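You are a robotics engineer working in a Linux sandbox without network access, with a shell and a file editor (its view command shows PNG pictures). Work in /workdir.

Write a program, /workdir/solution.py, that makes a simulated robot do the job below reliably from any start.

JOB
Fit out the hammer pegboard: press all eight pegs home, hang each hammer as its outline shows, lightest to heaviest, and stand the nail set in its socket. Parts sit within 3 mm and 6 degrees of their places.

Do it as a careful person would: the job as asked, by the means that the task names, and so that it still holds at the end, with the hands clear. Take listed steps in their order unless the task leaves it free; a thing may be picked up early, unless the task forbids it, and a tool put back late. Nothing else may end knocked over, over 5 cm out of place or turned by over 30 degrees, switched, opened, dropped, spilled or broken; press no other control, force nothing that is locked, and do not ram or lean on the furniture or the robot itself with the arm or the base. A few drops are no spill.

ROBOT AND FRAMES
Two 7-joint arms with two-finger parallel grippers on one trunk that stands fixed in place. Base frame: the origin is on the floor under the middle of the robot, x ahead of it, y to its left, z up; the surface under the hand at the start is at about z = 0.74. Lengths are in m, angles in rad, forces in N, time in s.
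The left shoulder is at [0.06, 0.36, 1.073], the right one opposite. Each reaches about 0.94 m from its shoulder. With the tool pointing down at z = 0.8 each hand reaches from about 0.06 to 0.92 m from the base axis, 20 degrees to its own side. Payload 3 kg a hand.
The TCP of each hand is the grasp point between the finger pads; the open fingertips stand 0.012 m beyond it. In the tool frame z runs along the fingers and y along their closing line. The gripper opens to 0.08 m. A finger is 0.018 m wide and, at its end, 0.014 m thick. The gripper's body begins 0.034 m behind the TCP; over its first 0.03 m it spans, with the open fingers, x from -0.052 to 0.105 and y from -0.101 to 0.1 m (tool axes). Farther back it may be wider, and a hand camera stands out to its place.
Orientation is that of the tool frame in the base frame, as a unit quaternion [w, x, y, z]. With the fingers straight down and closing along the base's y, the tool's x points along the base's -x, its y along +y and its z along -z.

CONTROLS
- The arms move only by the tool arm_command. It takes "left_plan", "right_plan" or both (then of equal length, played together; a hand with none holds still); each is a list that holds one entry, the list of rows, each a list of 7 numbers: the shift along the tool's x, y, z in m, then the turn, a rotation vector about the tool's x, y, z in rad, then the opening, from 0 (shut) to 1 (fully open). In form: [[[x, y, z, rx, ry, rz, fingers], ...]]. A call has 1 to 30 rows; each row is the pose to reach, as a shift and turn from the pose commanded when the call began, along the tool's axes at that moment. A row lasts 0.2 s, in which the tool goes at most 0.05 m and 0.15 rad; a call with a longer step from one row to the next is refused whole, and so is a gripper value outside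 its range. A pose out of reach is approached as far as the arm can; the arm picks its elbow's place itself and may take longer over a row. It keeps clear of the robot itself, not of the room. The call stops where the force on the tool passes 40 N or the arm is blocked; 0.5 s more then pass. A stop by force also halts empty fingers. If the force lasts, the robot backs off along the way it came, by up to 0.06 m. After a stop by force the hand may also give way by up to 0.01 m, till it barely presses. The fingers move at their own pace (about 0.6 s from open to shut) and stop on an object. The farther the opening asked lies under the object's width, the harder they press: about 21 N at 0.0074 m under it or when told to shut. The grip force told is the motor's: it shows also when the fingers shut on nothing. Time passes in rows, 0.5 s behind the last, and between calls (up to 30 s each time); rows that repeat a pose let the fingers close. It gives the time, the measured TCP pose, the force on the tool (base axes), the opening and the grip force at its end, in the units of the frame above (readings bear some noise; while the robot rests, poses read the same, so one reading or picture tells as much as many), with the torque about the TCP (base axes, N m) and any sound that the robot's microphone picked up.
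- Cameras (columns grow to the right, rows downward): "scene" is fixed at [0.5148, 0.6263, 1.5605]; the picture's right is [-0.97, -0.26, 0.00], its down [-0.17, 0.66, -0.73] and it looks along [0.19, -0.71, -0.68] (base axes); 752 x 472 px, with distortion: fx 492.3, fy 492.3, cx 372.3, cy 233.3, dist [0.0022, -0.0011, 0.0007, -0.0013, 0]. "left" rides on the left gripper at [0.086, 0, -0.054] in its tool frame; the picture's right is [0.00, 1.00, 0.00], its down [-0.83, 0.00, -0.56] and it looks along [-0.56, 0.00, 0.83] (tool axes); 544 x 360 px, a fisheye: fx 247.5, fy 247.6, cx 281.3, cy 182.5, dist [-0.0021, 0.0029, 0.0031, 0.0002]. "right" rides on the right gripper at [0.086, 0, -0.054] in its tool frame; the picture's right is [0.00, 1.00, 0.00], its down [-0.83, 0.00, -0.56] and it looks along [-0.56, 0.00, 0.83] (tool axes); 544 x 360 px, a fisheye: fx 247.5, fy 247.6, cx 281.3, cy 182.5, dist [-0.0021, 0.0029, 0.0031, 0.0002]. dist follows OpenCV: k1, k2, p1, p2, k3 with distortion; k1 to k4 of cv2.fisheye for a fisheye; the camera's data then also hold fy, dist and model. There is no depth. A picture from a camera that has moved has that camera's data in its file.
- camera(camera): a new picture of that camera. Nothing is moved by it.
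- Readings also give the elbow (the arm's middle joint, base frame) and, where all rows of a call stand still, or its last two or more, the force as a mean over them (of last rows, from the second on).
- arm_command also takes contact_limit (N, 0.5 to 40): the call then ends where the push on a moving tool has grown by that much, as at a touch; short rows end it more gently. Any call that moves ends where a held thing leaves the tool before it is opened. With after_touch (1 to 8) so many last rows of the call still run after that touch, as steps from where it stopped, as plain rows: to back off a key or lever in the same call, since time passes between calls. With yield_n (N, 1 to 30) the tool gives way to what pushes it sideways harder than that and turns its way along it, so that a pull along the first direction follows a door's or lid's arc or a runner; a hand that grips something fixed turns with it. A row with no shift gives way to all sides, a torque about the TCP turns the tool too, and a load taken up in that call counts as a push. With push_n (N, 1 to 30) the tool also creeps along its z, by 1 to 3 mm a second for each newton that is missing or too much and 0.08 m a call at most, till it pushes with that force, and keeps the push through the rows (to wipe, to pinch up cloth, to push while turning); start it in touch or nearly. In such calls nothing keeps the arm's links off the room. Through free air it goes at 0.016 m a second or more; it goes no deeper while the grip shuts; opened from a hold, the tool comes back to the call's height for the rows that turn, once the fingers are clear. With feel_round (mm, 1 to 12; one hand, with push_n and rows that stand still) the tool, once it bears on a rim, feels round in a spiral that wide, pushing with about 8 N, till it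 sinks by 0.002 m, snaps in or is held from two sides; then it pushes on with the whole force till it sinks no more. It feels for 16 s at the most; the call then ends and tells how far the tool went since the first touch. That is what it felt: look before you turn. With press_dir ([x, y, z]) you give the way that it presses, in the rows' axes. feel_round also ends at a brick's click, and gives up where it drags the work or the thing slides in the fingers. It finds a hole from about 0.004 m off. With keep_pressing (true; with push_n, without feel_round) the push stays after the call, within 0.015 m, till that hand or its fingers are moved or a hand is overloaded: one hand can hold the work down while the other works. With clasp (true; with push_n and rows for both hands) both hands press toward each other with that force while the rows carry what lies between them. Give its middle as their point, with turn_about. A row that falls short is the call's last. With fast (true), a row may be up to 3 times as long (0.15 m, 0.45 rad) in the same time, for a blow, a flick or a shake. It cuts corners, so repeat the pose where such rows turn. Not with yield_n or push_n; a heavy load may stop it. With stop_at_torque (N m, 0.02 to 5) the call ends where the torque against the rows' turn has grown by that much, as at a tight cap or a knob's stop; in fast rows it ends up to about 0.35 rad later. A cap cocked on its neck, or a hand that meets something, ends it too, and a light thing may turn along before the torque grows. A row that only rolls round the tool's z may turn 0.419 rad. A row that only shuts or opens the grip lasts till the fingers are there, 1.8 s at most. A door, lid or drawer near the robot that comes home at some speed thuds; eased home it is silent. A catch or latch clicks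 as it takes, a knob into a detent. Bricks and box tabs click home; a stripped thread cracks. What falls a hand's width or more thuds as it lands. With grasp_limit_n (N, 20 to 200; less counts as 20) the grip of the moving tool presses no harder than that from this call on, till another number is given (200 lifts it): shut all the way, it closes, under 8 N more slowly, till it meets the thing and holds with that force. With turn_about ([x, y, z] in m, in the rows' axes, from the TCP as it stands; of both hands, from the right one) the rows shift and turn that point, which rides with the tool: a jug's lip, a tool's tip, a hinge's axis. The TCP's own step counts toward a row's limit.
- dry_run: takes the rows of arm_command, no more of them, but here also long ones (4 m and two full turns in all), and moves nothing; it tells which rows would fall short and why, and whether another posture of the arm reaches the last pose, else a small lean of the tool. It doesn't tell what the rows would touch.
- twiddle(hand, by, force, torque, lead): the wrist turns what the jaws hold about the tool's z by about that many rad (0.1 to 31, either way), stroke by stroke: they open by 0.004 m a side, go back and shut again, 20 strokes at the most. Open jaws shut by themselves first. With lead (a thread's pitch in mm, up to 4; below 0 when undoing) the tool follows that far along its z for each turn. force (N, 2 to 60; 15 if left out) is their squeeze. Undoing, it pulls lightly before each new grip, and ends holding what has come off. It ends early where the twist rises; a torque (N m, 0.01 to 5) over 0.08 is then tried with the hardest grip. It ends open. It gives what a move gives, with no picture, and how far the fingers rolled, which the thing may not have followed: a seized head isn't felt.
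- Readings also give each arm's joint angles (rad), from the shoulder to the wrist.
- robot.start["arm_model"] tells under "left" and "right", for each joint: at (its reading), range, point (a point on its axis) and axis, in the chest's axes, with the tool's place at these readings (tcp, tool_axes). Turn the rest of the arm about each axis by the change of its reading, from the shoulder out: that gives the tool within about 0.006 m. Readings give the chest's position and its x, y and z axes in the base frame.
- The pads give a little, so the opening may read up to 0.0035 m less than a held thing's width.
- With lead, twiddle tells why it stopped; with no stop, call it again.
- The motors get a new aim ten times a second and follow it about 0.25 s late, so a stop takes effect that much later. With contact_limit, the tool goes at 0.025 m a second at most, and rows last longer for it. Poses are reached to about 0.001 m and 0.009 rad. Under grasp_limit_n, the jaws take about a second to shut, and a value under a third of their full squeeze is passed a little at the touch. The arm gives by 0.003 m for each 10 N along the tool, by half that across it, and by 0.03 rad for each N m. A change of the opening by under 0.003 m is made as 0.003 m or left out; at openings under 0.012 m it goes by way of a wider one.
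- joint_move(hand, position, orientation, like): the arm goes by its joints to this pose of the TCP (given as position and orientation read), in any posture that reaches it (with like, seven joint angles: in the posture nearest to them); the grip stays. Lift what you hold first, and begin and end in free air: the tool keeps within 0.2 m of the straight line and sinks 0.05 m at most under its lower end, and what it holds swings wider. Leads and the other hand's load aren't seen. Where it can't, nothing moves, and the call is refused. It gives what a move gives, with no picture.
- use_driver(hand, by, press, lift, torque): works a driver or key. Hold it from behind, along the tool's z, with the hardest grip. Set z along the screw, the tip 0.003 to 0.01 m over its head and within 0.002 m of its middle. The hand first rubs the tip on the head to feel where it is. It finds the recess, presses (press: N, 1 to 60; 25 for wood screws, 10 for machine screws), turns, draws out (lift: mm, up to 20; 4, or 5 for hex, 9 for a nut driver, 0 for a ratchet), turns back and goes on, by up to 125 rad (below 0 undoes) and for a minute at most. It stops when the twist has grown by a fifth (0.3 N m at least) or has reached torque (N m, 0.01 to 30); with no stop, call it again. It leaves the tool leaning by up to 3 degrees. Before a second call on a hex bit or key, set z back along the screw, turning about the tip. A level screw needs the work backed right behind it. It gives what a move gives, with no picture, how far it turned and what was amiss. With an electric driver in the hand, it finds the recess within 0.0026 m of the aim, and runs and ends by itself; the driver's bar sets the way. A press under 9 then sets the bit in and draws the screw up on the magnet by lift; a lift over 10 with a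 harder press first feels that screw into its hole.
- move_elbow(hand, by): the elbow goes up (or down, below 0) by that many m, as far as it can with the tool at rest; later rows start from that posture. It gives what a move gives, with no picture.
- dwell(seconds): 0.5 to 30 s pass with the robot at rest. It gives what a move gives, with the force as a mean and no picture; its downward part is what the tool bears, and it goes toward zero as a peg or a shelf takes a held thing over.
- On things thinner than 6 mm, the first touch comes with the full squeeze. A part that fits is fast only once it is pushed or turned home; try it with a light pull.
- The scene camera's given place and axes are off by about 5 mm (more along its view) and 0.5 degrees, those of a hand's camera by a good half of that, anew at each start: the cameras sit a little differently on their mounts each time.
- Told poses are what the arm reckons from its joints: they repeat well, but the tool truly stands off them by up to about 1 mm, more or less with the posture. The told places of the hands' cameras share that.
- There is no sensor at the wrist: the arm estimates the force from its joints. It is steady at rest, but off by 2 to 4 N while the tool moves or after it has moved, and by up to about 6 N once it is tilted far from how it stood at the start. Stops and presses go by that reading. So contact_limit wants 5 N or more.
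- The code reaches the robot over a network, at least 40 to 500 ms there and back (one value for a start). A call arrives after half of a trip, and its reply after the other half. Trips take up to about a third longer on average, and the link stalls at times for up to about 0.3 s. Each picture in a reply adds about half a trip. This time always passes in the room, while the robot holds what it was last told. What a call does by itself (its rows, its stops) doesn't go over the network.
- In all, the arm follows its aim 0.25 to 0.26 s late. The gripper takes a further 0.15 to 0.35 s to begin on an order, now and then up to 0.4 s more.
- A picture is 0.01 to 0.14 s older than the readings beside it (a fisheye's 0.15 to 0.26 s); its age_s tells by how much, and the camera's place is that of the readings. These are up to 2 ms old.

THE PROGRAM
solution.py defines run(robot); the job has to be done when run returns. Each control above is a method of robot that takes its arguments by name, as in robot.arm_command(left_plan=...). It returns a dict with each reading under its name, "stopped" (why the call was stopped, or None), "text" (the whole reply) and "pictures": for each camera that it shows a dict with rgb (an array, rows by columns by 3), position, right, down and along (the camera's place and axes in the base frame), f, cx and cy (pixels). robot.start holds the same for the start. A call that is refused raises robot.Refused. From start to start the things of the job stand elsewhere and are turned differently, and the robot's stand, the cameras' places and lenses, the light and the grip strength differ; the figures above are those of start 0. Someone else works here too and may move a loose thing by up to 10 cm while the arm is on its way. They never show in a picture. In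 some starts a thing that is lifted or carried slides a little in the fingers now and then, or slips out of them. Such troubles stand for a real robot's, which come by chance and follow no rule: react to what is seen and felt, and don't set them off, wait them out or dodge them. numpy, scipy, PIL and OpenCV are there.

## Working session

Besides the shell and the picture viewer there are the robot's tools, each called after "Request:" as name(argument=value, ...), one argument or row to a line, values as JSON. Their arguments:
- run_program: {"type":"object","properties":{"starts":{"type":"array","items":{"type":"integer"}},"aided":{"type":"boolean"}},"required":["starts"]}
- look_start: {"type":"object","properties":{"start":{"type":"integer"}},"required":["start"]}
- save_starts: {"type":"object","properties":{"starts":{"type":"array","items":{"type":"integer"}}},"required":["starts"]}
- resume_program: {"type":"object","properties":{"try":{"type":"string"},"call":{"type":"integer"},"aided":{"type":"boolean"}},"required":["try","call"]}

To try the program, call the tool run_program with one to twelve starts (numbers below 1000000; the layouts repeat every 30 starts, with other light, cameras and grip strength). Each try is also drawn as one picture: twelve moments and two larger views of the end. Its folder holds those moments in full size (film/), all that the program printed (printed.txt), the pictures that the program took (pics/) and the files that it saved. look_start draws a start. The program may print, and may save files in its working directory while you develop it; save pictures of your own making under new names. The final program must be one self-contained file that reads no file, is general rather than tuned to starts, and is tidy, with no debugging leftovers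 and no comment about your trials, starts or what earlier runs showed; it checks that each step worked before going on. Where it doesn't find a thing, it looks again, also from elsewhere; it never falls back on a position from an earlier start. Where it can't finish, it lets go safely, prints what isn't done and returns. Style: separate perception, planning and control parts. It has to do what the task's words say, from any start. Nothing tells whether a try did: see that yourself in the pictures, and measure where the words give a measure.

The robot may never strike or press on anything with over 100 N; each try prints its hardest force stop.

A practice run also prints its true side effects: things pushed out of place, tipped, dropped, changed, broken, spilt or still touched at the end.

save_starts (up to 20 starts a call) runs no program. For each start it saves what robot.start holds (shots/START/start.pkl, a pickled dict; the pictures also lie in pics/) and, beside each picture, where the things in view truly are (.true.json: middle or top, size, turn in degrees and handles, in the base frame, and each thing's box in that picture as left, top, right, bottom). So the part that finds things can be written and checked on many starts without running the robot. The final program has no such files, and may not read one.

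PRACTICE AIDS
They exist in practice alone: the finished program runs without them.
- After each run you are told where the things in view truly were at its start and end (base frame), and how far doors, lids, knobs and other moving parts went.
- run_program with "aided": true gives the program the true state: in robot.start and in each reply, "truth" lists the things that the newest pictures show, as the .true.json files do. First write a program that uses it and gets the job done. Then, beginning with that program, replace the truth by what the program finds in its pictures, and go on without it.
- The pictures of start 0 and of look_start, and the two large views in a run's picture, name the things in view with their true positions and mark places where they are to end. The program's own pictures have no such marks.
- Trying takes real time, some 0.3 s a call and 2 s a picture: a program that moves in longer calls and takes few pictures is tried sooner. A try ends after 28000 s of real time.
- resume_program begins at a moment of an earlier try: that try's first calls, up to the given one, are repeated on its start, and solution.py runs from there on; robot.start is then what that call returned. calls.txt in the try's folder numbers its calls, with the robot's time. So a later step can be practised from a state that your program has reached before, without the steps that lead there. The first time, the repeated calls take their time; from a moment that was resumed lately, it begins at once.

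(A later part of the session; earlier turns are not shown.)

```bash
cd /workdir && cat src/e_passages.py src/f_control.py
```

```text
END_ON = -np.pi / 2
HOVER = 0.07
SAFE_FROM_EDGE = FURNITURE["table"][..., 0].min() + 0.12
BENCH_MIDDLE = (-0.2, -0.27), (-0.17, 0.27)
TIP_GAP = 2.5 * MM
FINGER_PLAY, LEAST_PLAY = 16 * MM, 9 * MM
PEG_GRIP_DEPTH = 28 * MM
PEG_ROLLS = np.radians([90, -90, 60, -60, 120, -120, 0, 180])
LOOK_GAP = 0.012    # between a peg's tip and the board for the last look
HANDLE_OUT = shift(z=-0.02) @ turn(y=0.02) @ shift(z=0.02)    # keeps the handle off the board till it is let go
HANGING_DEPTHS = {"yellow": 60, "green": 72, "black": 74, "white": 72}
# How far from its centre of mass each part can be gripped without tipping in the fingers.
LEVERS = {"yellow": 75, "green": 38, "black": 25, "white": 19, "walnut": 12, "red": 30}


def grasp_at(depth, lean, offset=0.0, camera_over_top=False):
    """The tool in a part's frame: so far from the top, its fingers leaning from square-on toward the top."""
    return shift(-offset, 0, -depth) @ turn(y=np.pi / 2 - lean) @ turn(z=np.pi * camera_over_top)


def low_grasp(part, board, depth, lean, camera_over_top=False):
    """A grasp of a part with the fingertips just over the top that it lies on, or short of the board."""
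    spot = placed(inv(board) @ part.pose, (0, 0, -depth))
    room = min(spot[2] - top_under(spot), max(part.kind.rest_height, 13 * MM * (part.kind is NAIL_SET)))
    tips = (12 * np.cos(lean) + 9 * abs(np.sin(lean))) * MM + TIP_GAP
    return grasp_at(depth, lean, np.clip(tips - room, 0, 0.8 * tips), camera_over_top)


def homing_grasps(part, board):
    """The grasps in which a part can go home, each with a cost."""
    if part.kind in HAMMERS:    # under the pegs, with the palm tipped away from them and the camera over the head
        depth = HANGING_DEPTHS[part.kind.badge] * MM
        return [(low_grasp(part, board, depth, lean, True), 0) for lean in (0.47, 0.36)]
    if part.kind is NAIL_SET:    # with the fingertips on the cap, which leaves the palm room before the pegs
        return [(low_grasp(part, board, depth * MM, lean), 0.5 * abs(lean) + cost)
                for depth, cost in ((11, 0), (8, 0.3)) for lean in (0, 0.15, -0.15, -0.3)]
    return [(grasp_at(PEG_GRIP_DEPTH, END_ON + tilt), 2 * abs(tilt)) for tilt in (0, 0.12, -0.12, 0.24, -0.24)]


def carrying_grasps(part, board):
    """The grasps in which a lying part hangs about level, each with a cost."""
    depth = {PEG: PEG_GRIP_DEPTH, NAIL_SET: 0.02}.get(part.kind, part.kind.balance)
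    extras = (0, 0.005, -0.009, -0.016, 0.025, 0.045) if part.kind is NAIL_SET else (0, 0.005)
    ways = [(0.15, True, 0), (0.5, True, 0), (0, False, 0.3)]
    if part.kind not in HAMMERS:
        ways += [(-0.35, True, 2), (-0.7, False, 2), (0, True, 2), (0.4, False, 2.5)]
    grasps = [(low_grasp(part, board, depth + extra, lean, over), cost + 60 * abs(extra))
              for extra in extras for lean, over, cost in ways]
    if part.kind is PEG:    # end to end, which needs no room beside it
        grasps += [(shift(*low_grasp(part, board, PEG.length / 2, lean)[:3, 3]) @ LYING @ turn(z=side) @ turn(y=lean),
                    3 + abs(lean)) for lean in np.linspace(-0.8, 0.8, 7) for side in (np.pi / 2, -np.pi / 2)]
    return grasps


def opening_for(kind, grasp):
    return min(kind.span(grasp) + FINGER_PLAY * (1 if kind is PEG else 1.5), FULL_OPENING)


def moved(pose, board, x=0.0, y=0.0, z=0.0):
    """A pose shifted along the board's axes."""
    return shift(*board[:3, :3] @ [x, y, z]) @ pose


def backed(tool, by=HOVER):
    return tool @ shift(z=-by)


def picking_passages(part, pose, grasp, board, cost=0.0):
    """To a part that has this pose, and away with it: off its pegs, straight up, or out from under what is over it."""
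    tool, opening = pose @ grasp, opening_for(part.kind, grasp)
    if part.home is not None:
        rise, aside = way_over_knobs(part, grasp)
        off = moved(board @ part.home @ grasp, board, 0, aside, rise)
        poses = [moved(tool, board, x=-0.085), tool, moved(tool, board, z=4 * MM), off, moved(off, board, x=-0.11)]
        return [Passage(poses, opening, part, grasp, slice(3, None), cost)]
    if is_upright(pose):
        return [Passage([backed(tool, 0.08), tool, moved(tool, board, z=0.085)], opening, part, grasp, None, cost)
                for tool in pose @ SPINS @ grasp]
    lifts = (((0, 10), (0, 20), (0, 80)), ((-8, 6), (-10, 20), (-10, 80)), ((-8, 6), (-50, 15), (-50, 80)),
             ((0, 20 if part.kind in HAMMERS else 42), (0, 50), (0, 80)))
    openings = (opening, 0), (min(part.kind.span(grasp) + LEAST_PLAY, opening), 1.5)
    return [Passage([backed(tool), tool] + [moved(tool, board, x * MM, 0, z * MM) for x, z in lift],
                    opening, part, grasp, slice(2, None), cost + extra + 0.1 * index)
            for opening, extra in openings for index, lift in enumerate(lifts)]


def freeing_passages(part, board):
    """To a part that is hemmed in or propped up, with little play for the fingers, and up past what it touches."""
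    kind, passages = part.kind, []
    for share, lean, over in product((0, 0.35, 0.7, 1), (0.15, 0.5), (True, False)):
        depth = kind.balance + share * LEVERS[kind.badge] * MM
        for cost, grasp in enumerate([low_grasp(part, board, depth, lean, over), grasp_at(depth, lean, 7 * MM, over)]):
            tool = part.pose @ grasp
            poses = [backed(tool), tool, moved(tool, board, -0.005, 0, 0.045), moved(tool, board, -0.02, 0, 0.09)]
            passages.append(Passage(poses, kind.width + LEAST_PLAY, part, grasp, slice(2, None), cost + share))
    return passages


def dragging_ways(part, board):
    """Yields tool poses that have a lying part between the fingers, each with an opening, a direction and a cost."""
    kind, along = part.kind, part.pose[:2, 2]
    spots = list(product((0.45, 0.57, 0.7, 0.85), (0, 0.4, 0.8)))
    directions = [along, -along]
    if kind not in HAMMERS:
        spots += product((0.1, 0.3), (0, -0.4, -0.8))
        directions.append(-board[:2, 0])
    for (share, lean), over in product(spots, (False, True)):
        grasp = low_grasp(part, board, share * kind.length, lean, over)
        for direction in directions:
            yield part.pose @ grasp, opening_for(kind, grasp), direction, share + abs(lean)


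def raking_ways(part, board):
    """Yields the same with the fingertips behind the part: both of them, or one where the palm has no room."""
    kind = part.kind
    middle = placed(inv(board) @ part.pose, (0, 0, -kind.balance))
    leans = [(0, 0), (0.3, 0), (0.55, 0), (0, np.pi), (0.4, np.pi), (0.8, np.pi), (0.92, np.pi)]
    hands = [(kind.width, 0), (FULL_OPENING, 47 * MM), (FULL_OPENING, -47 * MM)]
    for heading, (opening, finger), aside in product(np.radians(np.arange(-90, 91, 22.5)), hands, (0, 1, -1, 2, -2)):
        frame = board @ shift(*middle[:2], top_under(middle) + TIP_GAP) @ turn(z=heading) @ shift(y=0.02 * aside + finger)
        x, y, z = placed(inv(frame) @ part.pose, kind.skin).T
        off_finger = abs(abs(y) - opening / 2 - 7 * MM)
        cost = 2 + 3 * (frame[:3, 0] @ part.pose[:3, 2]) ** 2 + 0.7 * abs(aside) + 20 * abs(finger)
        for lean, roll in leans if off_finger.min() < 3 * MM else ():
            behind = (x + z * np.tan(lean))[off_finger < 12 * MM].max() + 3 * MM
            tool = frame @ shift(behind) @ turn(y=np.pi - lean) @ shift(-9 * MM, 0, -12 * MM) @ turn(z=roll)
            yield tool, opening, -frame[:2, 0], cost + lean


def sliding_passages(part, board, room):
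    """To a lying part, and on with it along the top: toward the bench's middle, or to where the hand has room."""
    hands = np.array([placed(grasp, hand_points(opening_for(part.kind, grasp)))
                      for grasp, _ in carrying_grasps(part, board)[:3]])

    @cache
    def stroke_cost(*stroke):
        end = shift(*stroke) @ part.pose
        spots = placed(inv(board) @ [part.pose, end], [(0, 0, -part.kind.balance)])[:, 0, :2]
        before, after = norm(spots - np.clip(spots, *BENCH_MIDDLE))
        cramped = room.gaps(placed(end, hands), without=part).max() < 4 * MM
        useless = spots[1, 0] < min(spots[0, 0] - 5 * MM, SAFE_FROM_EDGE) or cramped and after > before
        return np.inf if useless else 30 * (after - before) + 5 * cramped

    passages = []
    for grips, ways in ((True, dragging_ways(part, board)), (False, raking_ways(part, board))):
        for tool, opening, direction, cost in ways:
            if room.gaps(placed(tool[None], hand_points(opening)), without=part) < MM:
                continue
            for length in (0.03, 0.05, 0.07) if grips else (0.04, 0.07, 0.11):
                poses = [backed(tool)] + [shift(*share * length * direction) @ tool for share in (0, 0.3, 1)]
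                total = cost + stroke_cost(*length * direction) + 10 * length * (not grips)
                passages.append(Passage(poses, opening, part, inv(part.pose) @ tool, slice(2, None), total, grips=grips))
    return sorted([passage for passage in passages if passage.cost < np.inf], key=lambda passage: passage.cost)[:300]


def laying_passage(part, pose, grasp, board, cost=0.0):
    """Down with a part to this pose, and away without it."""
    tool = pose @ grasp
    return Passage([moved(tool, board, z=0.06), moved(tool, board, z=0.022), tool, backed(tool)],
                   opening_for(part.kind, grasp), part, grasp, slice(2), cost, inv(board) @ pose)


def pressing_passage(part, home, grasp, board, cost=0.0):
    """Straight into a hole, on till the palm bears on the knob, and straight back."""
    tenon, palm_gap = PEG.length - PEG_STANDS_OUT, PALM_DEPTH + grasp[2, 3]
    outs = (tenon + 0.07, tenon + LOOK_GAP, -max(palm_gap, 0), 0.07)
    return Passage([board @ home @ shift(z=out) @ grasp for out in outs],
                   opening_for(PEG, grasp), part, grasp, slice(2), cost, home)


def pushing_passages(part, board):
    """With shut fingers against the knob of a peg that is in its hole."""
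    knob, tips = board @ part.home, grasp_at(-12 * MM, END_ON)
    return [Passage([knob @ shift(z=out) @ turn(z=roll) @ tips for out in (0.07, 0.016, 0, 0.07)], 0.0, part)
            for roll in PEG_ROLLS]


def hanging_passage(part, home, grasp, board, cost=0.0):
    """In over the knobs of the pegs, down onto their shanks, and away."""
    rise, aside = way_over_knobs(part, grasp)
    offsets = ((-0.11, aside, rise), (-0.08, aside, rise), (0, aside, rise), (0, 0, 3 * MM), (0, 0, 0), (-0.085, 0, 0))
    return Passage([board @ shift(*offset) @ home @ HANDLE_OUT @ grasp for offset in offsets],
                   opening_for(part.kind, grasp), part, grasp, slice(3), cost, home)


def standing_passage(part, home, grasp, board, cost=0.0):
    """Over the socket, down into it, and away."""
    tool = board @ home @ grasp
    over = moved(tool, board, z=SOCKET_TOP + 6 * MM + NAIL_SET.length - home[2, 3])
    poses = [moved(over, board, x=-0.075), moved(over, board, x=-0.03), over, tool, moved(tool, board, x=-0.07)]
    return Passage(poses, opening_for(NAIL_SET, grasp), part, grasp, slice(3), cost, home)


def way_over_knobs(part, grasp):
    """The rise and sideways shift with which a held hammer and its hand pass the pegs with the widest gap."""
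    points = placed(part.kind.home, np.vstack([part.kind.skin, placed(grasp, hand_points(part.kind.width))]))
    points = points[points[:, 0] > -PEG_STANDS_OUT - 0.01]
    knobs = HOLES[np.argsort(abs(HOLES[:, 1] - part.kind.home[1, 3]))[:2], 1:]
    ways = np.mgrid[-3:3.1:0.5, 5:25].reshape(2, -1).T * MM
    gaps = norm(points[:, None, None, 1:] + ways[:, None] - knobs).min((0, 2))
    aside, rise = ways[np.argmax(gaps - 0.03 * np.abs(ways).sum(1))]
    return rise, aside


def homing_passage(part, goal, grasp, board, cost=0.0):
    passage = {PEG: pressing_passage, NAIL_SET: standing_passage}.get(part.kind, hanging_passage)
    return passage(part, goal, grasp, board, cost)


def homing_passages(part, home, grasp, board, cost=0.0):
    """The passages that take a part, held in this grasp, to its home; a peg may go in at any roll."""
    return [homing_passage(part, home @ turn(z=roll), grasp, board, cost)
            for roll in (PEG_ROLLS if part.kind is PEG else [0])]


def rest_posture(kinematics, posture):
    """A posture that keeps an arm out of the other one's way."""
    rest = shift(0.35, 0.5 * np.sign(kinematics.points[0, 1]), 1.2) @ turn(y=np.pi)
    return kinematics.solve(rest[None], posture[None], 30, ease=0.6)[0][0]


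def lying_places(kind, board):
    """Poses in which a part can be laid down, each with a cost: on the rack first, a tool's top toward the board."""
    if kind is PEG:
        places = [(shift(-0.185) @ turn(z=angle) @ shift(PEG.length / 2), 3) for angle in (np.pi, 1.6, -1.6)]
    else:
        places = [(shift(x), 0) for x in (-0.11, -0.1, -0.14)]
    places += [(shift(x, y), 0.3 + abs(y) + 5 * (kind is PEG))
               for x in (-0.08, -0.11) for y in (-0.115, 0.115, -0.15, 0.15, -0.2, 0.2, -0.26, 0.26)]
    drop = shift(z=max(9 * MM - kind.rest_height, 0))    # room for the fingertips under a thin part
    return [(drop @ laid_down(board, kind, board @ place @ LYING), cost) for place, cost in places]


def standing_places(kind, scene):
    """Poses in which a part can be stood in the rack, each with a cost."""
    return [(pose, 0) for place in scene.free_rack_places() for pose in place @ SPINS if kind is PEG]


def looking_passages(target, board, span):
    """Single poses from which a hand's camera looks at a point from so far."""
    passages = []
    for pitch in (-0.3, 0, 0.3):
        for yaw in (0, 0.5, -0.5):
            tool = moved(shift(*target), board) @ turn(z=yaw) @ turn(y=np.pi - pitch)
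            along = tool[:3, :3] @ CAMERA_ALONG
            tool[:3, 3] -= span * along + tool[:3, :3] @ CAMERA_PLACE
            passages.append(Passage([tool], FULL_OPENING, cost=0.5 * (abs(pitch) + abs(yaw))))
    return passages


def best_homings(planners, part, home, board):
    """Yields arms with the best passage home for each grasp, the best first."""
    passages = [passage for grasp, cost in homing_grasps(part, board)
                for passage in homing_passages(part, home, grasp, board, cost)]
    seen = set()
    for arm, passage in merge(*[zip(repeat(arm), planner.ranked(passages)) for arm, planner in planners.items()],
                              key=lambda choice: choice[1].cost):
        if (arm, id(passage.grasp)) not in seen:
            seen.add((arm, id(passage.grasp)))
            yield arm, passage


def plan_fetch(planners, parts, home, board):
    """An arm and its passage to pick one of these like parts in a grasp that takes it home, or None."""
    for arm, homing in best_homings(planners, parts[0], home, board):
        picks = [pick for part in parts for pick in picking_passages(part, part.pose, homing.grasp, board)]
        pick = planners[arm].best(picks, homing.posture)
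        if pick:
            return arm, pick


def best_choice(planners, passages):
    """The arm and the passage that are best for it, or None."""
    choices = [(arm, planner.best(passages)) for arm, planner in planners.items()]
    return min([choice for choice in choices if choice[1]], key=lambda choice: choice[1].cost, default=None)


def fetching_places(planners, part, scene):
    """Yields lists of places from which a part can be fetched home, the best first.

    A peg has to stand in the rack for that; it is laid down only to be gripped anew.
    """
    rests = lying_places(part.kind, scene.board)
    if part.kind is PEG:
        yield from (standing_places(PEG, scene), rests)
        return
    for arm, homing in best_homings(planners, part, part.kind.home, scene.board):
        picks = [picking_passages(part, pose, homing.grasp, scene.board, cost)[0] for pose, cost in rests]
        for pick in planners[arm].ranked(picks, homing.posture):
            yield [(pick.poses[1] @ inv(homing.grasp), 0)]


def plan_relay(planners, part, scene):
    """An arm, its passage to pick a part, and poses to put it down in from where it can be fetched; or None."""
    board = scene.board
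    picks = [(arm, planner.best(picking_passages(part, part.pose, grasp, board, cost)))
             for arm, planner in planners.items() for grasp, cost in carrying_grasps(part, board)]
    picks = sorted([choice for choice in picks if choice[1]], key=lambda choice: choice[1].cost)
    for places in fetching_places(planners, part, scene) if picks else ():
        for arm, pick in picks:
            if planners[arm].best([laying_passage(part, pose, pick.grasp, board) for pose, _ in places]):
                return arm, pick, places


# ======================================================================================
# Control
# ======================================================================================

class Arm:
    """One arm with its hand and its camera."""

    MOST_ROWS = 30
    TOOL_GIVE = 0.3 * MM    # for each N of a push, on top of what the joints give

    def __init__(self, robot, side):
        self.robot, self.side = robot, side
        self.kinematics = Kinematics(robot.start["arm_model"][side], robot.start["chest position"])
        self._note(robot.start)
        self.fingers = min(self.opening / FULL_OPENING, 1.0)
        self.aim, self.free_force = self.pose, self.force
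        self.trail = []    # the poses through which the hand came to where it is
        self.part = self.first_grasp = self.grasp = None    # what it holds, how it took that, and how it has it now
        self.snaps = 0
        picture = robot.start["pictures"][side]
        self.mount = calibrate_mount(picture, inv(self.pose) @ told_camera_pose(picture))

    def _note(self, reply):
        self.pose = shift(*reply[f"{self.side}_position"])
        self.pose[:3, :3] = Rotation.from_quat(np.roll(reply[f"{self.side}_orientation"], -1)).as_matrix()
        self.posture = np.array(reply[f"{self.side}_joint angles"])
        self.opening = reply[f"{self.side}_opening"]
        self.force = np.array(reply[f"{self.side}_wrist_force"])

    def _listen(self, reply):
        self.snaps += sum(text.startswith("heard") and "snap" in text for text in reply["text"].splitlines())

    def _call(self, control, **arguments):
        """Calls a control of the robot and keeps its readings; tells why it was stopped, if it was."""
        try:
            reply = control(**arguments)
        except self.robot.Refused as refusal:
            raise Setback(f"the {self.side} arm refused a move: {refusal}")
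        self._note(reply)
        self._listen(reply)
        if self.part and not self.holds(self.part.kind, self.grasp):
            self.part, self.aim = None, self.pose
            raise Slip("it slipped out of the fingers")
        return reply["stopped"]

    def _play(self, steps, **options):
        rows = [[float(value) for value in (*six, self.fingers)] for six in steps]
        return self._call(self.robot.arm_command, **{f"{self.side}_plan": [rows]}, **options)

    def _shares(self, whole, pace):
        count = min(int(max(norm(whole[:3]) / pace, norm(whole[3:]) / 0.07)) + 1, self.MOST_ROWS)
        return np.linspace(0, 1, count + 1)[1:, None]

    def _reach(self, goal, pace):
        for _ in range(3):
            whole = step_between(self.aim, goal)
            stopped = self._play(self._shares(whole, pace) * whole)
            arrived = not stopped and distance(self.pose, goal) < 2.5 * MM
            self.aim = goal if arrived else self.pose
            if arrived:
                return
            if stopped:
                break
        raise Setback(f"the {self.side} hand fell short of its aim ({stopped or 'out of reach'})")

    def glide(self, goal, pace=0.02):
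        """Goes straight to a pose through free air."""
        self.trail.append(self.aim)
        self._reach(goal, pace)
        self.free_force = self.force

    def feel(self, goal, pace=0.003, touch=9.0):
        """Goes straight toward a pose, ever slower, till it touches something; tells how far it stayed short."""
        self.trail.append(self.aim)
        whole = step_between(self.aim, goal)
        shares = 1 - (1 - self._shares(whole, pace / 1.6)) ** 1.6
        if self._play(shares * whole, contact_limit=touch):
            whole *= step_between(self.aim, self.pose)[:3] @ whole[:3] / (whole[:3] @ whole[:3])
        self.aim = self.aim @ step(whole)
        return distance(self.pose, goal)

    def press(self, direction, force, rows=5, aside=np.zeros(3), **options):
        """Bears on something along a direction, with a shift across it; both are given in the base frame."""
        way = [float(value) for value in direction @ self.pose[:3, :3]]
        across = (aside - direction * (aside @ direction)) @ self.pose[:3, :3]
        shares = np.minimum(np.arange(1, rows + 1) / 4, 1)[:, None]
        self._play(shares * np.r_[across, 0, 0, 0], push_n=force, press_dir=way, **options)
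        push = direction * (direction @ (self.free_force - self.force))
        self.aim = shift(*self.kinematics.give(self.posture, push) + self.TOOL_GIVE * push) @ self.pose

    def ease_off(self):
        """Takes back what the arm gave under a press, so that the hand doesn't spring when it lets go."""
        whole = step_between(self.aim, self.pose)
        self.aim = self.pose
        self._play(self._shares(whole, 0.003) * whole)

    def snap_in(self, direction):
        """Presses till a snap is heard, and tells whether it was. It steers so as to leave no load across the push."""
        snaps = self.snaps
        for force, rows in ((28, 15), (30, 30)):
            if self.snaps == snaps:
                load = self.force - self.free_force
                aside = self.kinematics.give(self.posture, direction * force + load)
                self.press(direction, force, rows, aside)
        self.ease_off()
        return self.snaps > snaps

    def leave(self, *way):
        """Gets out of a tight place: through these poses, else the way it came."""
        self.trail = list(way[::-1]) or self.trail
        while self.trail:
            goal = self.trail.pop()
            try:
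                self._reach(goal, 0.008)
            except Slip:
                self.trail.append(goal)
                raise

    def swing(self, posture):
        """Goes by the joints to a posture."""
        goal = self.kinematics.pose(posture)
        orientation = np.roll(Rotation.from_matrix(goal[:3, :3]).as_quat(), 1)
        self.trail = []
        stopped = self._call(self.robot.joint_move, hand=self.side, position=goal[:3, 3].tolist(),
                             orientation=orientation.tolist(), like=posture.tolist())
        self.aim = self.pose if stopped else goal
        if stopped:
            raise Setback(f"the {self.side} arm was stopped on its way ({stopped})")

    def open(self, opening):
        self.part = None
        if abs(opening / FULL_OPENING - self.fingers) > 0.01:
            self.fingers = opening / FULL_OPENING
            self._play(np.zeros((3, 6)))

    def shut(self):
        self.fingers = 0.0
        self._play(np.zeros((5, 6)))

    def holds(self, kind, grasp):
        return 0.5 < self.opening / kind.span(grasp) < 1.4

    def look(self):
        self._call(self.robot.dwell, seconds=0.5)
        reply = self.robot.camera(camera=self.side)
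        self._listen(reply)
        return hand_view(reply["pictures"][self.side], self.pose, self.mount, self.opening)

    def points(self):
        """The hand and its load, in the tool's frame."""
        load = [placed(inv(self.grasp), self.part.kind.skin)] if self.part else []
        return np.vstack([hand_points(self.opening)] + load)
```

```bash
cd /workdir && cat src/g_job.py
```

```text
# ======================================================================================
# The job
# ======================================================================================

class Job:
    TRIES = 10
    OUTLOOKS = [(-0.1, 0.14, 0.3), (-0.1, -0.14, 0.3), (-0.2, 0.25, 0.22), (-0.2, -0.36, 0.22), (-0.15, 0, 0.2),
                (-0.08, 0.25, 0.2), (-0.08, -0.3, 0.2), (-0.27, 0.08, 0.18), (-0.27, -0.15, 0.18), (-0.15, -0.5, 0.3)]

    def __init__(self, robot):
        self.arms = [Arm(robot, side) for side in ("left", "right")]
        self.rests = {arm: rest_posture(arm.kinematics, arm.posture) for arm in self.arms}
        self.pegs = [Part(PEG) for _ in PEG_HOMES]
        self.hammers, self.nail_set = [Part(kind) for kind in HAMMERS], Part(NAIL_SET)
        self.tools = self.hammers + [self.nail_set]
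        self.scene = Scene(None, self.pegs + self.tools)
        self.outlooks = cycle(self.OUTLOOKS)
        self.carrier = None    # the arm that has a part in a grasp for its home
        self.setbacks = 0      # in the present step

    def run(self):
        if not self.attempt("finding the board", self.find_board):
            print("Not done: the board was not found, so nothing was moved.")
            return
        self.attempt("finding the parts", self.find_parts)
        for _ in range(2):
            for title, action, target in self.open_steps():
                self.attempt(title, action, target)
            self.attempt("last look", self.inspect)
            if not self.open_steps():
                break
        for arm in self.arms:
            self.attempt("clearing the hands", self.retire, arm)
        undone = [title for title, _, _ in self.open_steps()]
        print(f"Not done: {', '.join(undone)}." if undone else "Done: the pegs, the hammers and the nail set are home.")

    def open_steps(self):
        """What is still to do, in its order. The row of pegs ends at the side that the arms reach best."""
        holes = list(enumerate(PEG_HOMES, 1))[::-1 if self.scene.board[1, 3] > 0 else 1]
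        steps = [(f"peg {number} from the left", self.press_peg, home) for number, home in holes
                 if not any(peg.done and peg.home is home for peg in self.pegs)]
        steps += [(part.kind.name, self.hang, part) for part in self.hammers if not part.done]
        return steps + [(NAIL_SET.name, self.stand, self.nail_set)] * (not self.nail_set.done)

    def attempt(self, title, action, *arguments):
        """Tries a step till it works, backing out after each setback; tells whether it did."""
        for self.setbacks in range(self.TRIES):
            try:
                for arm in self.arms:
                    arm.leave()
                action(*arguments)
                return True
            except Setback as setback:
                print(f"{title}: {setback}")
        return False

    # ---- Looking

    def find_board(self):
        views = [arm.look() for arm in self.arms]
        self.scene.board = search_board(views)
        fit = fit_board(views, self.scene, 0.012, 10)
        if fit.support < SEEN:
            for arm in self.arms:
                arm.leave(shift(-0.02, 0, 0.015) @ arm.aim @ turn(y=-0.05))
            raise Setback("it doesn't show from here")
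        self.set_board(fit.pose)
        self.update(views, self.tools)

    def find_parts(self):
        views = [view for outlook in self.OUTLOOKS[:2] for view in self.look_at(*outlook)]
        fit = fit_board(views, self.scene, 0.005, 8)
        if fit.support >= SEEN:
            self.set_board(fit.pose)
        self.update(views, self.tools)

    def set_board(self, pose):
        """Stands the board level on the table, and takes the pegs to be in their rack till a near look says not."""
        x, y, _ = placed(pose, OUTLINES_MIDDLE)
        self.scene.board = shift(x, y, TABLE_HEIGHT) @ turn(z=np.arctan2(pose[1, 0], pose[0, 0]))
        for peg, place in zip(self.pegs, RACK_PLACES):
            peg.pose = self.scene.board @ place

    def look_at(self, x, y, span, z=0.04):
        """A list with a hand's view of a point of the board's frame, empty if no hand gets there."""
        target = placed(self.scene.board, (x, y, z))
        for arm in self.arms[::1 if y > 0 else -1]:
            passage = self.planner(arm).best(looking_passages(target, self.scene.board, span))
            if passage:
                self.travel(arm, passage)
                return [arm.look()]
        return []

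    def update(self, views, wanted):
        """Renews the poses of the wanted parts and of the loose tools near by: about where they were, else anywhere.

        A wanted part that should show and doesn't is lost; another stays an obstacle till it is seen elsewhere.
        """
        doubtful = {}
        for part in dict.fromkeys([*wanted, *self.loose(self.tools)]) if views else ():
            if part.pose is None:
                doubtful[part] = UNSEEN
            elif part in wanted or any(view.range_to(part.shape, part.pose) < NEAR for view in views):
                fit = fit_resting(views, self.scene, part, part.pose)
                if fit.visible < (0.2 if part in wanted else 0.5):
                    continue
                if fit.support > SURE:
                    part.pose = fit.pose
                else:
                    doubtful[part] = fit
        for part, there in doubtful.items():
            elsewhere = search_resting(views, self.scene, part)
            if elsewhere.support >= max(SEEN, there.support + (0.1 if part in wanted else 0.25)):
                part.pose = elsewhere.pose
            elif part in wanted:
                part.pose = there.pose if there.support >= SEEN else None

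    def loose(self, parts):
        return [part for part in parts if part.home is None and all(arm.part is not part for arm in self.arms)]

    def look_around(self, wanted):
        """Looks over the bench from one place after another till none of these parts is lost."""
        for count in range(len(self.OUTLOOKS)):
            lost = [part for part in wanted if part.pose is None]
            if lost and (count < 2 or lost == wanted):
                self.update(self.look_at(*next(self.outlooks)), lost)

    def look_closely(self, part):
        x, y, _ = placed(inv(self.scene.board) @ part.pose, (0, 0, -part.kind.length / 2))
        self.update(self.look_at(min(x, -0.08), y, 0.2), [part])

    def renew_grasp(self, arm):
        """Looks how the held part sits in the hand; gives the view with that part masked, or None if it can't tell."""
        view, part = arm.look(), arm.part
        fit = fit_held(view, arm.pose, part.kind, arm.grasp)
        if fit.support < SEEN:
            return None
        arm.grasp = inv(fit.pose) @ arm.pose
        view.fingers |= view.cover(part.shape, fit.pose, 4)
        return view

    def board_in(self, view):
        """The board as a hand's camera has it, which cancels what that camera is off by."""
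        fit = fit_board([view], self.scene, 0.003, 8)
        if fit.support < SEEN:
            raise Setback("the board doesn't show as it should")
        return fit.pose

    def judge(self, view, part, board, leeway):
        """Notes how a part that was put at home sits there, or that it is gone if a second look agrees."""
        fit = fit_placed(view, self.scene, part, board @ part.home)
        if fit.visible < 0.15:
            return
        needed, (x, y, z) = SURE if part.kind is PEG else 0.8 * SEEN, part.home[:3, 3]
        for view in self.look_at(x, y, 0.2, z) if fit.support < needed else ():
            board = self.board_in(view)
            fit = fit_placed(view, self.scene, part, board @ part.home)
        if fit.support < needed:
            part.lose()
            return
        part.pose = self.scene.board @ inv(board) @ fit.pose
        part.done = misplacement(part.kind, board @ part.home, fit.pose) < leeway

    def inspect(self):
        """Looks whether all that was put at home is still there."""
        self.put_down()
        for side in (1, -1):
            for view, part in product(self.look_at(-0.03, 0.13 * side, 0.27, 0.24), self.tools):
                if part.home is not None and part.home[1, 3] * side > 0:
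                    self.judge(view, part, self.board_in(view), 2)

    # ---- Getting about

    def other(self, arm):
        return self.arms[arm is self.arms[0]]

    def planner(self, arm, other_parked=True):
        room, other = Room(self.scene), self.other(arm)
        room.add_arm(other.kinematics, self.rests[other] if other_parked else other.posture)
        return Planner(arm.kinematics, arm.posture, room, np.clip(self.setbacks - 2, 0, 3))

    def planners(self):
        return {arm: self.planner(arm) for arm in self.arms}

    def go(self, arm, posture):
        stops = self.planner(arm, other_parked=False).route(posture, arm.points())
        if stops is None:
            raise Setback(f"no clear way for the {arm.side} arm")
        if distance(arm.pose, arm.kinematics.pose(stops[0])) > 0.01:
            arm.leave(arm.kinematics.pose(stops[0]))
        for stop in stops[1:]:
            arm.swing(stop)

    def park(self, arm):
        if norm(arm.posture - self.rests[arm]) > 0.3:
            self.go(arm, self.rests[arm])

    def travel(self, arm, passage):
        """Takes an arm to the start of a passage, with the other one out of its way."""
        self.park(self.other(arm))
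        self.go(arm, passage.posture)
        if distance(arm.pose, passage.poses[0]) > 0.005:
            arm.leave(passage.poses[0])

    def retire(self, arm):
        self.put_down()
        self.park(arm)

    # ---- Handling

    def approach(self, arm, passage):
        """Looks at a passage's part and follows it till the fingers are there; gives the poses that are left."""
        part, expected = passage.part, passage.part.pose
        arm.open(passage.opening)
        self.travel(arm, passage)
        if part.home is None:
            self.update([arm.look()], [part])
        if part.pose is None:
            raise Setback("it is not where it was")
        passage = replace(passage, poses=[part.pose @ inv(expected) @ pose for pose in passage.poses])
        change = step_between(arm.aim, passage.poses[0])
        if norm(change[:3]) > 0.015 or norm(change[3:]) > 0.1 or self.planner(arm).gap(passage) < MM:
            raise Setback("things lie otherwise than they did")
        hover, grip, *onward = passage.poses
        if arm.feel(line(hover, grip, 2)[0], 0.012, touch=15) > 3 * MM or arm.feel(grip) > 3 * MM:
            raise Setback("the fingers met something on their way")
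        return onward

    def grip(self, arm, passage):
        """Follows a passage till the fingers hold its part; gives the poses that are left."""
        part, onward = passage.part, self.approach(arm, passage)
        arm.shut()
        part.lose()
        if not arm.holds(part.kind, passage.grasp):
            arm.open(passage.opening)
            raise Setback("the fingers didn't close on it")
        arm.part, arm.first_grasp, arm.grasp = part, passage.grasp, passage.grasp
        return onward

    def pick(self, arm, passage):
        arm.leave(*self.grip(arm, passage))

    def slide(self, arm, passage):
        """Moves a part along the top that it lies on, between the fingers or before them, and looks where it ends."""
        arm.feel((self.grip if passage.grips else self.approach)(arm, passage)[-1], 0.004)
        passage.part.pose = arm.pose @ inv(passage.grasp)
        arm.open(passage.opening)
        arm.leave(backed(arm.aim))
        self.look_closely(passage.part)

    def lay(self, arm, places):
        """Lays the held part down at one of these poses, which come with their costs.

        If it has pivoted too far for the hand to lay it level, the top that it is set on turns it back.
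        """
        part, board = arm.part, self.scene.board
        self.renew_grasp(arm)
        grasps = (arm.grasp, 0), (arm.first_grasp, 2)
        passage = self.planner(arm).best([laying_passage(part, pose, grasp, board, cost + extra)
                                          for pose, cost in places for grasp, extra in grasps])
        if passage is None:
            raise Setback("no place to lay it down")
        self.travel(arm, passage)
        _, near, down, away = passage.poses
        if arm.feel(near, 0.012, touch=15) > 3 * MM:
            raise Setback("it met something on its way down")
        if arm.feel(down, 0.002) > 8 * MM and is_upright(passage.goal):
            arm.press(-board[:3, 2], 10, feel_round=4)
            arm.ease_off()
        part.pose = board @ passage.goal
        arm.open(passage.opening)
        arm.leave(away)

    def put_down(self):
        for arm in self.arms:
            if arm.part:
                kind = arm.part.kind
                self.lay(arm, standing_places(kind, self.scene) + lying_places(kind, self.scene.board))

    def rearrange(self, part):
        """Puts a part where it can be fetched from, or at least where it can be picked; tells whether it could."""
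        planners, board = self.planners(), self.scene.board
        slides = sliding_passages(part, board, Room(self.scene))
        if relay := plan_relay(planners, part, self.scene):
            arm, pick, places = relay
            self.pick(arm, pick)
            self.lay(arm, places)
        elif slide := best_choice(planners, slides):
            self.slide(*slide)
        elif pick := best_choice(planners, freeing_passages(part, board)):
            self.pick(*pick)
            self.put_down()
        elif slide := best_choice(planners, [replace(slide, carried=None) for slide in slides if slide.grips]):
            self.slide(*slide)
        else:
            return False
        return True

    def make_fetchable(self, part):
        """Rearranges a part, or else a tool that lies against it, once a near look has borne out that it must be."""
        if self.rearrange(part):
            return
        against = [tool for tool in self.loose(self.scene.standing([part, *self.pegs])) if tool.touches(part)]
        if self.setbacks < 2 or not any(self.rearrange(tool) for tool in against):
            self.look_closely(part)
            raise Setback("no grasp takes it home")

    def take(self, parts, home):
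        """Picks one of these like parts in a grasp that takes it home."""
        self.carrier = None
        self.put_down()
        for _ in range(3):
            self.look_around(parts)
            found = [part for part in parts if part.pose is not None]
            if not found:
                raise Setback("it is nowhere to be seen")
            lying = [part for part in found if not is_upright(part.pose)]
            for group in [[part for part in found if part not in lying]] + [[part] for part in lying]:
                plan = group and plan_fetch(self.planners(), group, home, self.scene.board)
                if plan:
                    self.carrier = plan[0]
                    self.pick(*plan)
                    return
            if lying:
                self.make_fetchable(lying[0])
        raise Setback("no grasp takes it home")

    def bring(self, parts, home):
        """Brings one of these parts before its home; gives the arm, the passage there and the board as seen now."""
        if not (self.carrier and self.carrier.part in parts):
            self.take(parts, home)
        arm = self.carrier
        passage = self.planner(arm).best(homing_passages(arm.part, home, arm.grasp, self.scene.board))
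        if passage is None:
            self.put_down()
            raise Setback("no way home in that grasp")
        self.travel(arm, passage)
        if arm.feel(passage.poses[1], 0.012, touch=15) > 3 * MM:
            raise Setback("it met something on its way to the board")
        view = self.renew_grasp(arm)
        if view is None:
            self.put_down()
            raise Setback("it didn't show in the hand as it should")
        board = self.board_in(view)
        if self.planner(arm).gap(homing_passage(arm.part, passage.goal, arm.grasp, self.scene.board)) < 0:
            raise Setback("it has slid in the fingers")
        return arm, homing_passage(arm.part, passage.goal, arm.grasp, board), board

    def release(self, arm, passage, home, board=None):
        """Lets go of a part at its home, draws back and looks how it sits, less strictly each time it is put there."""
        part = arm.part
        part.home, part.pose, part.placings = home, self.scene.board @ home, part.placings + 1
        arm.open(passage.opening)
        arm.leave(shift(*(passage.poses[-1] - passage.poses[-2])[:3, 3]) @ arm.aim)
        view = arm.look()
        leeway = 0.8 + 0.1 * part.placings if part.kind in HAMMERS else 1.5
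        self.judge(view, part, self.board_in(view) if board is None else board, leeway)
        if not part.done:
            raise Setback("it isn't at its place" if part.home is None else "it doesn't sit right")

    # ---- The steps

    def press_peg(self, home):
        begun = [peg for peg in self.pegs if peg.home is home]
        if begun:
            self.push_home(begun[0])
            return
        arm, passage, board = self.bring([peg for peg in self.pegs if peg.home is None], home)
        peg, inward = arm.part, board[:3, 0]

        def depth():
            return placed(inv(board) @ arm.pose @ inv(arm.grasp), (0, 0, -PEG.length))[0]

        arm.glide(moved(passage.poses[1], board, x=LOOK_GAP - 4 * MM))
        arm.feel(passage.poses[2], 0.002)
        for options in ({}, {"feel_round": 4}):
            if depth() < 4 * MM:
                arm.press(inward, 12, **options)
        if depth() < 4 * MM:
            raise Setback("it didn't find its hole")
        snapped = arm.snap_in(inward)
        if not snapped:
            self.renew_grasp(arm)
            if depth() < 7 * MM:
                raise Setback("it didn't go into its hole")
        self.release(arm, passage, home)
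        if not snapped:
            peg.done = False
            raise Setback("it didn't snap in")

    def push_home(self, peg):
        push = best_choice(self.planners(), pushing_passages(peg, self.scene.board))
        if push is None:
            raise Setback("no way to push it")
        arm, passage = push
        arm.shut()
        self.travel(arm, passage)
        arm.glide(passage.poses[1])
        arm.feel(passage.poses[2], 0.0015)
        peg.placings += 1
        snapped = arm.snap_in(self.scene.board[:3, 0])
        arm.leave()
        arm.open(0.05)
        view = arm.look()
        self.judge(view, peg, self.board_in(view), 1.5 if snapped else 0.3 + 0.15 * peg.placings)
        if not peg.done:
            raise Setback("it still isn't home")

    def hang(self, part):
        pegs = [peg for peg in self.pegs if peg.done and abs(peg.home[1, 3] - part.kind.home[1, 3]) < 0.035]
        if len(pegs) < 2:
            return
        arm, passage, board = self.bring([part], part.kind.home)
        _, before, inside, over, home, _ = passage.poses
        arm.glide(before)
        if arm.feel(inside, 0.005) > 4 * MM:
            raise Setback("it met a peg on its way in")
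        arm.feel(over, 0.003, touch=7)
        arm.feel(home, 0.001, touch=5)
        self.release(arm, passage, part.kind.home, board)

    def stand(self, part):
        if part.home is not None:
            self.inspect()
            return
        arm, passage, board = self.bring([part], part.kind.home)
        _, _, over, home, _ = passage.poses
        arm.glide(over)
        if arm.feel(moved(home, board, z=-3 * MM), 0.003) > 12 * MM:
            raise Setback("it didn't go into its socket")
        self.release(arm, passage, part.kind.home, board)


def run(robot):
    Job(robot).run()
```

```bash
cd /workdir && cat dev/mk.sh dev/ed.py dev/hook.py dev/x_nail.py dev/c7.py dev/c9.py dev/sb.sh dev/show.sh; ls dev
```

```text
#!/bin/sh
cd /workdir; cat src/[a-z]_*.py > solution.py
[ "$1" = final ] || cat dev/hook.py >> solution.py
python3 -m py_compile solution.py && wc -l solution.py
import glob
def sub(a,b):
    hits=[f for f in sorted(glob.glob('/workdir/src/*.py')) if a in open(f).read()]
    assert len(hits)==1 and open(hits[0]).read().count(a)==1,(a,hits)
    s=open(hits[0]).read(); open(hits[0],'w').write(s.replace(a,b))


# ---------------- dev hook ----------------
import pickle, time, traceback
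np.set_printoptions(precision=1, suppress=True, linewidth=200)
import builtins, sys
TRACE = open('trace.txt', 'w')
def print(*a, **k):
    builtins.print(*a, file=TRACE, flush=True)
    if sys._getframe(1).f_code.co_name in ('attempt', 'run', 'finish'):
        text = ' '.join(map(str, a))[:140]; STATE['rep'] = STATE.get('rep', 0) + 1 if text == STATE.get('last') else 0; STATE['last'] = text
        if STATE['rep'] < 2 or STATE['rep'] == 8: builtins.print(f"#{STATE['n']}", text, '(x9)' * (STATE['rep'] == 8))
    if sys._getframe(1).f_code.co_name == 'attempt':
        job = sys._getframe(1).f_locals['self']
        SCENES[STATE['n']] = (job.scene.board, [(p.kind.badge, p.pose, p.home, p.done) for p in job.scene.parts], [arm.posture for arm in job.arms]); pickle.dump(SCENES, open('scenes.pkl', 'wb'))
SCENES = {}
LOG = []; STATE = {'truth': None, 't': 0, 'job': None, 'n': 0}
class Spy:
    def __init__(s, r): s.r = r; s.start = r.start; s.Refused = r.Refused
    def __getattr__(s, name):
        def call(**kw):
            rep = getattr(s.r, name)(**kw); STATE['n'] += 1
            if rep.get('truth') and name == 'camera': STATE['truth'] = rep['truth']
            STATE['t'] = rep.get('t', STATE['t'])
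            LOG.append((name, kw, {k: v for k, v in rep.items() if k != 'arm_model'}))
            h = kw.get('hand') or ('left' if 'left_plan' in kw else 'right' if 'right_plan' in kw else None)
            snd = [l for l in rep.get('text', '').split('\n') if 'sound' in l or 'microph' in l or 'heard' in l]
            if h:
                x = {k: v for k, v in kw.items() if k in ('contact_limit', 'push_n', 'feel_round')}
                e = '' if name != 'joint_move' else ' dq %.2f' % np.abs(np.array(kw['like']) - rep[h + '_joint angles']).max()
                print(f"  #{STATE['n']} t={STATE['t']:.0f} {name[:5]} {h[0]} {np.array(rep[h+'_position'])*1000} F{rep[h+'_wrist_force']} o{rep[h+'_opening']*1000:.1f} {x or ''}{e} {(rep['stopped'] or '').split(';')[0].split('hand): ')[-1][:150]} {snd or ''}")
            elif snd: print('  sound', snd)
            return rep
        return call
def truth_pose(kind, near):
    key = {'walnut': 'peg', 'red': 'nail set'}.get(kind.badge, kind.badge)
    P = kind.shape.points; c = (P.min(0) + P.max(0)) / 2; mine = placed(near, c)
    T = [t for t in STATE['truth'] or [] if key in t['name'] and 'board' not in t['name']]
    if not T: return ''
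    t = min(T, key=lambda t: norm(np.array(t['centre']) - mine))
    return f"err {(mine - t['centre'])*1000} truth {np.array(t['centre'])*1000} yaw {t['yaw']} tilt {t['tilt']}"
def wrap(name, show):
    f = globals()[name]
    def g(*a, **k):
        t = time.process_time(); r = f(*a, **k); print(f'{name} {show(r, *a)} ({time.process_time()-t:.1f}s)'); return r
    globals()[name] = g
fs = lambda f: f's={f.support:.2f} v={f.visible:.2f} w={f.weakest:.2f}'
wrap('fit_board', lambda f, *a: f'{fs(f)} {f.pose[:3,3]*1000} yaw {np.degrees(f.pose[1,0]):.2f}')
wrap('search_resting', lambda f, v, sc, p: f'{p.kind.badge} {fs(f)} ' + (truth_pose(p.kind, f.pose) if f.pose is not None else ''))
wrap('fit_held', lambda f, v, tool, k, g: f'{k.badge} {fs(f)} moved {step_between(tool@inv(g)@shift(*g[:3,3]), f.pose@shift(*g[:3,3]))*[1e3,1e3,1e3,57.3,57.3,57.3]} {truth_pose(k, f.pose)}')
wrap('fit_placed', lambda f, v, sc, p, pose: f'{p.kind.badge} {fs(f)} off {step_between(pose, f.pose)*[1e3,1e3,1e3,57.3,57.3,57.3]} {truth_pose(p.kind, f.pose)}')
wrap('plan_fetch', lambda r, *a: r and f'{r[0].side} {r[1].part.kind.badge} cost {r[1].cost:.2f}')
wrap('misplacement', lambda r, *a: f'{r:.2f}')
wrap('best_choice', lambda r, *a: r and f'{r[0].side} cost {r[1].cost:.2f}')
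wrap('plan_relay', lambda r, *a: r and f'{r[0].side} cost {r[1].cost:.2f}')
_update = Job.update
def update(self, views, wanted=()):
    parts = list(dict.fromkeys([*wanted, *self.loose(self.tools)])); old = [p.pose for p in parts]; _update(self, views, wanted)
    print('seen', STATE.pop('fr', ''))
    for k, (part, o) in enumerate(zip(parts, old)):
        d = None if o is None or part.pose is None else step_between(o, part.pose)*[1e3,1e3,1e3,57.3,57.3,57.3]
        if k == 0 or d is None or abs(d).max() > 5: print('update', part.kind.badge, 'LOST' if part.pose is None else 'FOUND' if d is None else d, '' if part.pose is None else truth_pose(part.kind, part.pose))
Job.update = update
_gap = Planner.gap
def gap(self, p):
    g = _gap(self, p)
    if __import__('sys')._getframe(1).f_code.co_name != 'ranked': print(f'gap {g*1000:.1f}')
    return g
Planner.gap = gap
_fr = fit_resting
def fit_resting(views, scene, part, guess, **k):
    f = _fr(views, scene, part, guess, **k)
    if sys._getframe(1).f_code.co_name == 'update': STATE.setdefault('fr', []).append(f'{part.kind.badge[:2]} {f.support:.2f}/{f.visible:.2f}')
    return f
_run = run
def run(robot):
    STATE['truth'] = robot.start.get('truth')
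    try: _run(Spy(robot))
    except Exception: traceback.print_exc(file=__import__('sys').stdout)
    pickle.dump((robot.start, LOG), open('log.pkl', 'wb'))
    print('calls', STATE['n'], 't', STATE['t'], 'cpu', time.process_time())

# ---------------- experiment: open the fingers on purpose with the nail set in them, several times ----------------
def run(robot):
    STATE['truth'] = robot.start.get('truth'); spy = Spy(robot)
    rng = np.random.default_rng(int(abs(robot.start['left_position'][0]) * 1e4) + SEED)
    notes = []; paths = {}
    for name in ('slide', 'lay'):
        def mk(f, name):
            def g(self, arm, *a, **k):
                notes.append(name if name == 'lay' else 'drag' if a[0].grips else 'rake'); print('DO', notes[-1]); return f(self, arm, *a, **k)
            return g
        setattr(Job, name, mk(getattr(Job, name), name))
    job = Job(spy); part = job.nail_set
    def fetch_and_drop():
        job.take([part], part.kind.home); arm = job.carrier
        if arm not in paths:
            passage = job.planner(arm).best(homing_passages(part, part.kind.home, arm.grasp, job.scene.board))
            stops = job.planner(arm, other_parked=False).route(passage.posture, arm.points())
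            low = arm.kinematics.solve((shift(z=-0.06) @ arm.pose)[None], arm.posture[None], 10)[0]
            paths[arm] = np.vstack([low, arm.posture, stops])
        path = paths[arm]; at = rng.uniform(0, len(path) - 1) if rng.random() < 0.7 else rng.uniform(0, 1.5); k = int(at)
        job.park(job.other(arm)); goal = path[k] + (at - k) * (path[k + 1] - path[k])
        job.go(arm, goal); arm.leave(arm.kinematics.pose(goal))
        where = (inv(job.scene.board) @ arm.pose @ inv(arm.grasp))[:3, 3]
        builtins.print(' '.join(notes), f"| #{STATE['n']} drop at", (where * 1000).round()); notes.clear(); print('DROP')
        arm.open(0.03); spy.dwell(seconds=2); arm.trail = []
    _stand = Job.stand
    steps = Job.open_steps
    def open_steps(self):
        out = steps(self)
        if not paths and out: out = out[:-1] + [('nail set', lambda _: None if notes[-1:] == ['x'] else fetch_and_drop(), None)] * N + out[-1:]
        return out
    Job.open_steps = open_steps
    _attempt = Job.attempt
    def attempt(self, title, action, *a):
        if STATE.get('stop') and title == 'nail set': return False
        ok = _attempt(self, title, action, *a)
        if not ok and title == 'nail set': STATE['stop'] = True
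        return ok
    Job.attempt = attempt
    try: job.run()
    except Exception: traceback.print_exc(file=sys.stdout)
    builtins.print(' '.join(notes))
    pickle.dump((robot.start, LOG), open('log.pkl', 'wb'))
    print('calls', STATE['n'], 't', STATE['t'], 'cpu', time.process_time())
SEED, N = 2, 8
exec(open('/workdir/dev/h1.py').read().split('CASES=')[0])
run='032_start16'; sc,Q=scene_of(run,232); S,L,V=runviews(run); b=sc.board
K={h:Kinematics(S['arm_model'][h],S['chest position']) for h in('left','right')}; PK={h:rest_posture(K[h],np.array(S[h+'_joint angles'])) for h in K}
part=[p for p in sc.parts if p.kind is PEG and not p.done][0]
P=Planner(K['left'],Q[0],Room(sc)); ps=pushing_passages(part,b)
print([round(P.gap(p)*1000,1) for p in ps], len(P._with_postures(ps,None)))
for p in ps[:2]: print([ (x[:3,3]*1000).round() for x in p.poses])
v=V[219]; g=grasp_at(PEG_GRIP_DEPTH,END_ON); ims=[]
f=fit_held(v,v.tool,PEG,g); print(f.support); ims.append(overlay(v,[(PEG.shape,f.pose)],k=6)); ims.append(overlay(v,[(PEG.shape,v.tool@inv(g))],k=6))
for sl in ([0.0015,0.0005,0.004,0.012,0.12,0],[0.0015,0.0005,0.004,0.012,0.03,0]):
  for reach in (10,6,4):
    f=fit_shape([(v,PEG.shape,0)],v.tool@inv(g),sl,reach,shift(*g[:3,3])); print(reach,round(f.support,2),round(f.weakest,2),(step_between(v.tool@inv(g)@shift(*g[:3,3]), f.pose@shift(*g[:3,3]))*[1e3,1e3,1e3,57.3,57.3,57.3]).round(1))
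ims.append(overlay(v,[(PEG.shape,f.pose)],k=6))
save('a',tile(ims,3))
exec(open('/workdir/dev/T.py').read())
R=pickle.load(open('/tmp/nail2.pkl','rb')); k=NAIL_SET; A=[]
for run,n,v,b,t,flat,pr in R:
    tilt=90-t['tilt']; c=np.array(t['centre']); pt=np.degrees(np.arcsin(pr.pose[2,2]))
    e=lambda f:(placed(f.pose,(0,0,-0.052))-c)[2]*1000
    low=placed(inv(b)@pr.pose,k.skin)[:,2].min()*1000
    if abs(tilt)>2 or abs(e(flat))>2.5: print(run[:3],run[9:],n,f'R{v.range_to(k.shape,pr.pose):.2f} true t{tilt} z{(c[2]-0.74)*1000:.0f} | flat {flat.support:.2f} dz{e(flat):.0f} | pr {pr.support:.2f} t{pt:.0f} dz{e(pr):.1f} low{low:.1f}')
    else: A.append((flat.support,pr.support-flat.support,pt,e(pr)))
A=np.array(A); print(len(A),'flat cases'); print(np.quantile(A,[0,.02,.1,.5,.9,.98,1],axis=0).round(2)); print(A[(A[:,1]>0.06)|(abs(A[:,2])>6)].round(2))
#!/bin/sh
# setbacks of runs
for d in /workdir/runs/$1*; do echo "== $d"; awk '/^  #/{n=$1} /^(peg [0-9]|[0-9]+ oz|nail set|last look|finding|clearing|Not done|Done|Traceback|calls)/{print n, $0} /LOST|FOUND|thud|passed its limit|left the/{if(n!="")print n, substr($0,1,170)}' $d/trace.txt | uniq -f1 -c | cut -c5-200; done
#!/bin/sh
awk -v a=$2 -v b=$3 '/^  #/{n=substr($1,2)+0} n>=a&&n<=b' /workdir/runs/$1/trace.txt | cut -c1-${4:-190} | sed "s/  */ /g; s/{'contact_limit': \([0-9.]*\)}/CL\1/; s/the force on the tool changed by as much as was asked/TOUCH/; s/ dq 0.0.//" | uniq
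T.py
ba1.py
ba2.py
ba3.pkl
ba3.py
ba4.pkl
ba4.py
ba5.py
ba6.py
base.py
boardcams.pkl
c1.py
c2.py
c3.py
c4.py
c5.py
c6.py
c7.py
c8.py
c9.py
cam.py
ds.py
e1.py
e2.py
e3.py
e4.py
e5.py
e6.py
e7.py
e8.py
ed.py
ev.py
ev1.py
ev2.py
ext1.py
ext2.py
ext3.py
fin.py
h1.py
h2.py
h3.py
h4.py
hook.py
kin.py
kinb.py
m1.py
m2.py
m3.py
m4.py
mk.sh
mkx.sh
mode
mont.py
p1.py
p2.py
p3.py
p4.py
p5.py
p6.py
p7.py
pp.py
prof.pkl
q1.py
q2.py
q3.py
q4.py
q5.py
q6.py
q7.py
r1.py
resume.py
s1.py
s2.py
s3.py
sb.sh
show.sh
solution_027.py
src_013
src_014
src_015
src_018
src_020
src_024
src_027
src_030
startcams.pkl
sweep.py
t1.py
t2.py
v1.py
v2.py
w1.pkl
w1.py
w2.py
w3.py
w4.py
x_cal.py
x_drop.py
x_nail.py
x_press.py
x_second.py
x_slip.py
y1.py
y10.py
y11.py
y12.py
y2.py
y3.py
y4.py
y5.py
y6.py
y7.py
y8.py
y9.py
z1.py
z2.py
z3.py
z4.py
z5.pkl
z5.py
z6.py
z7.pkl
z7.py
```

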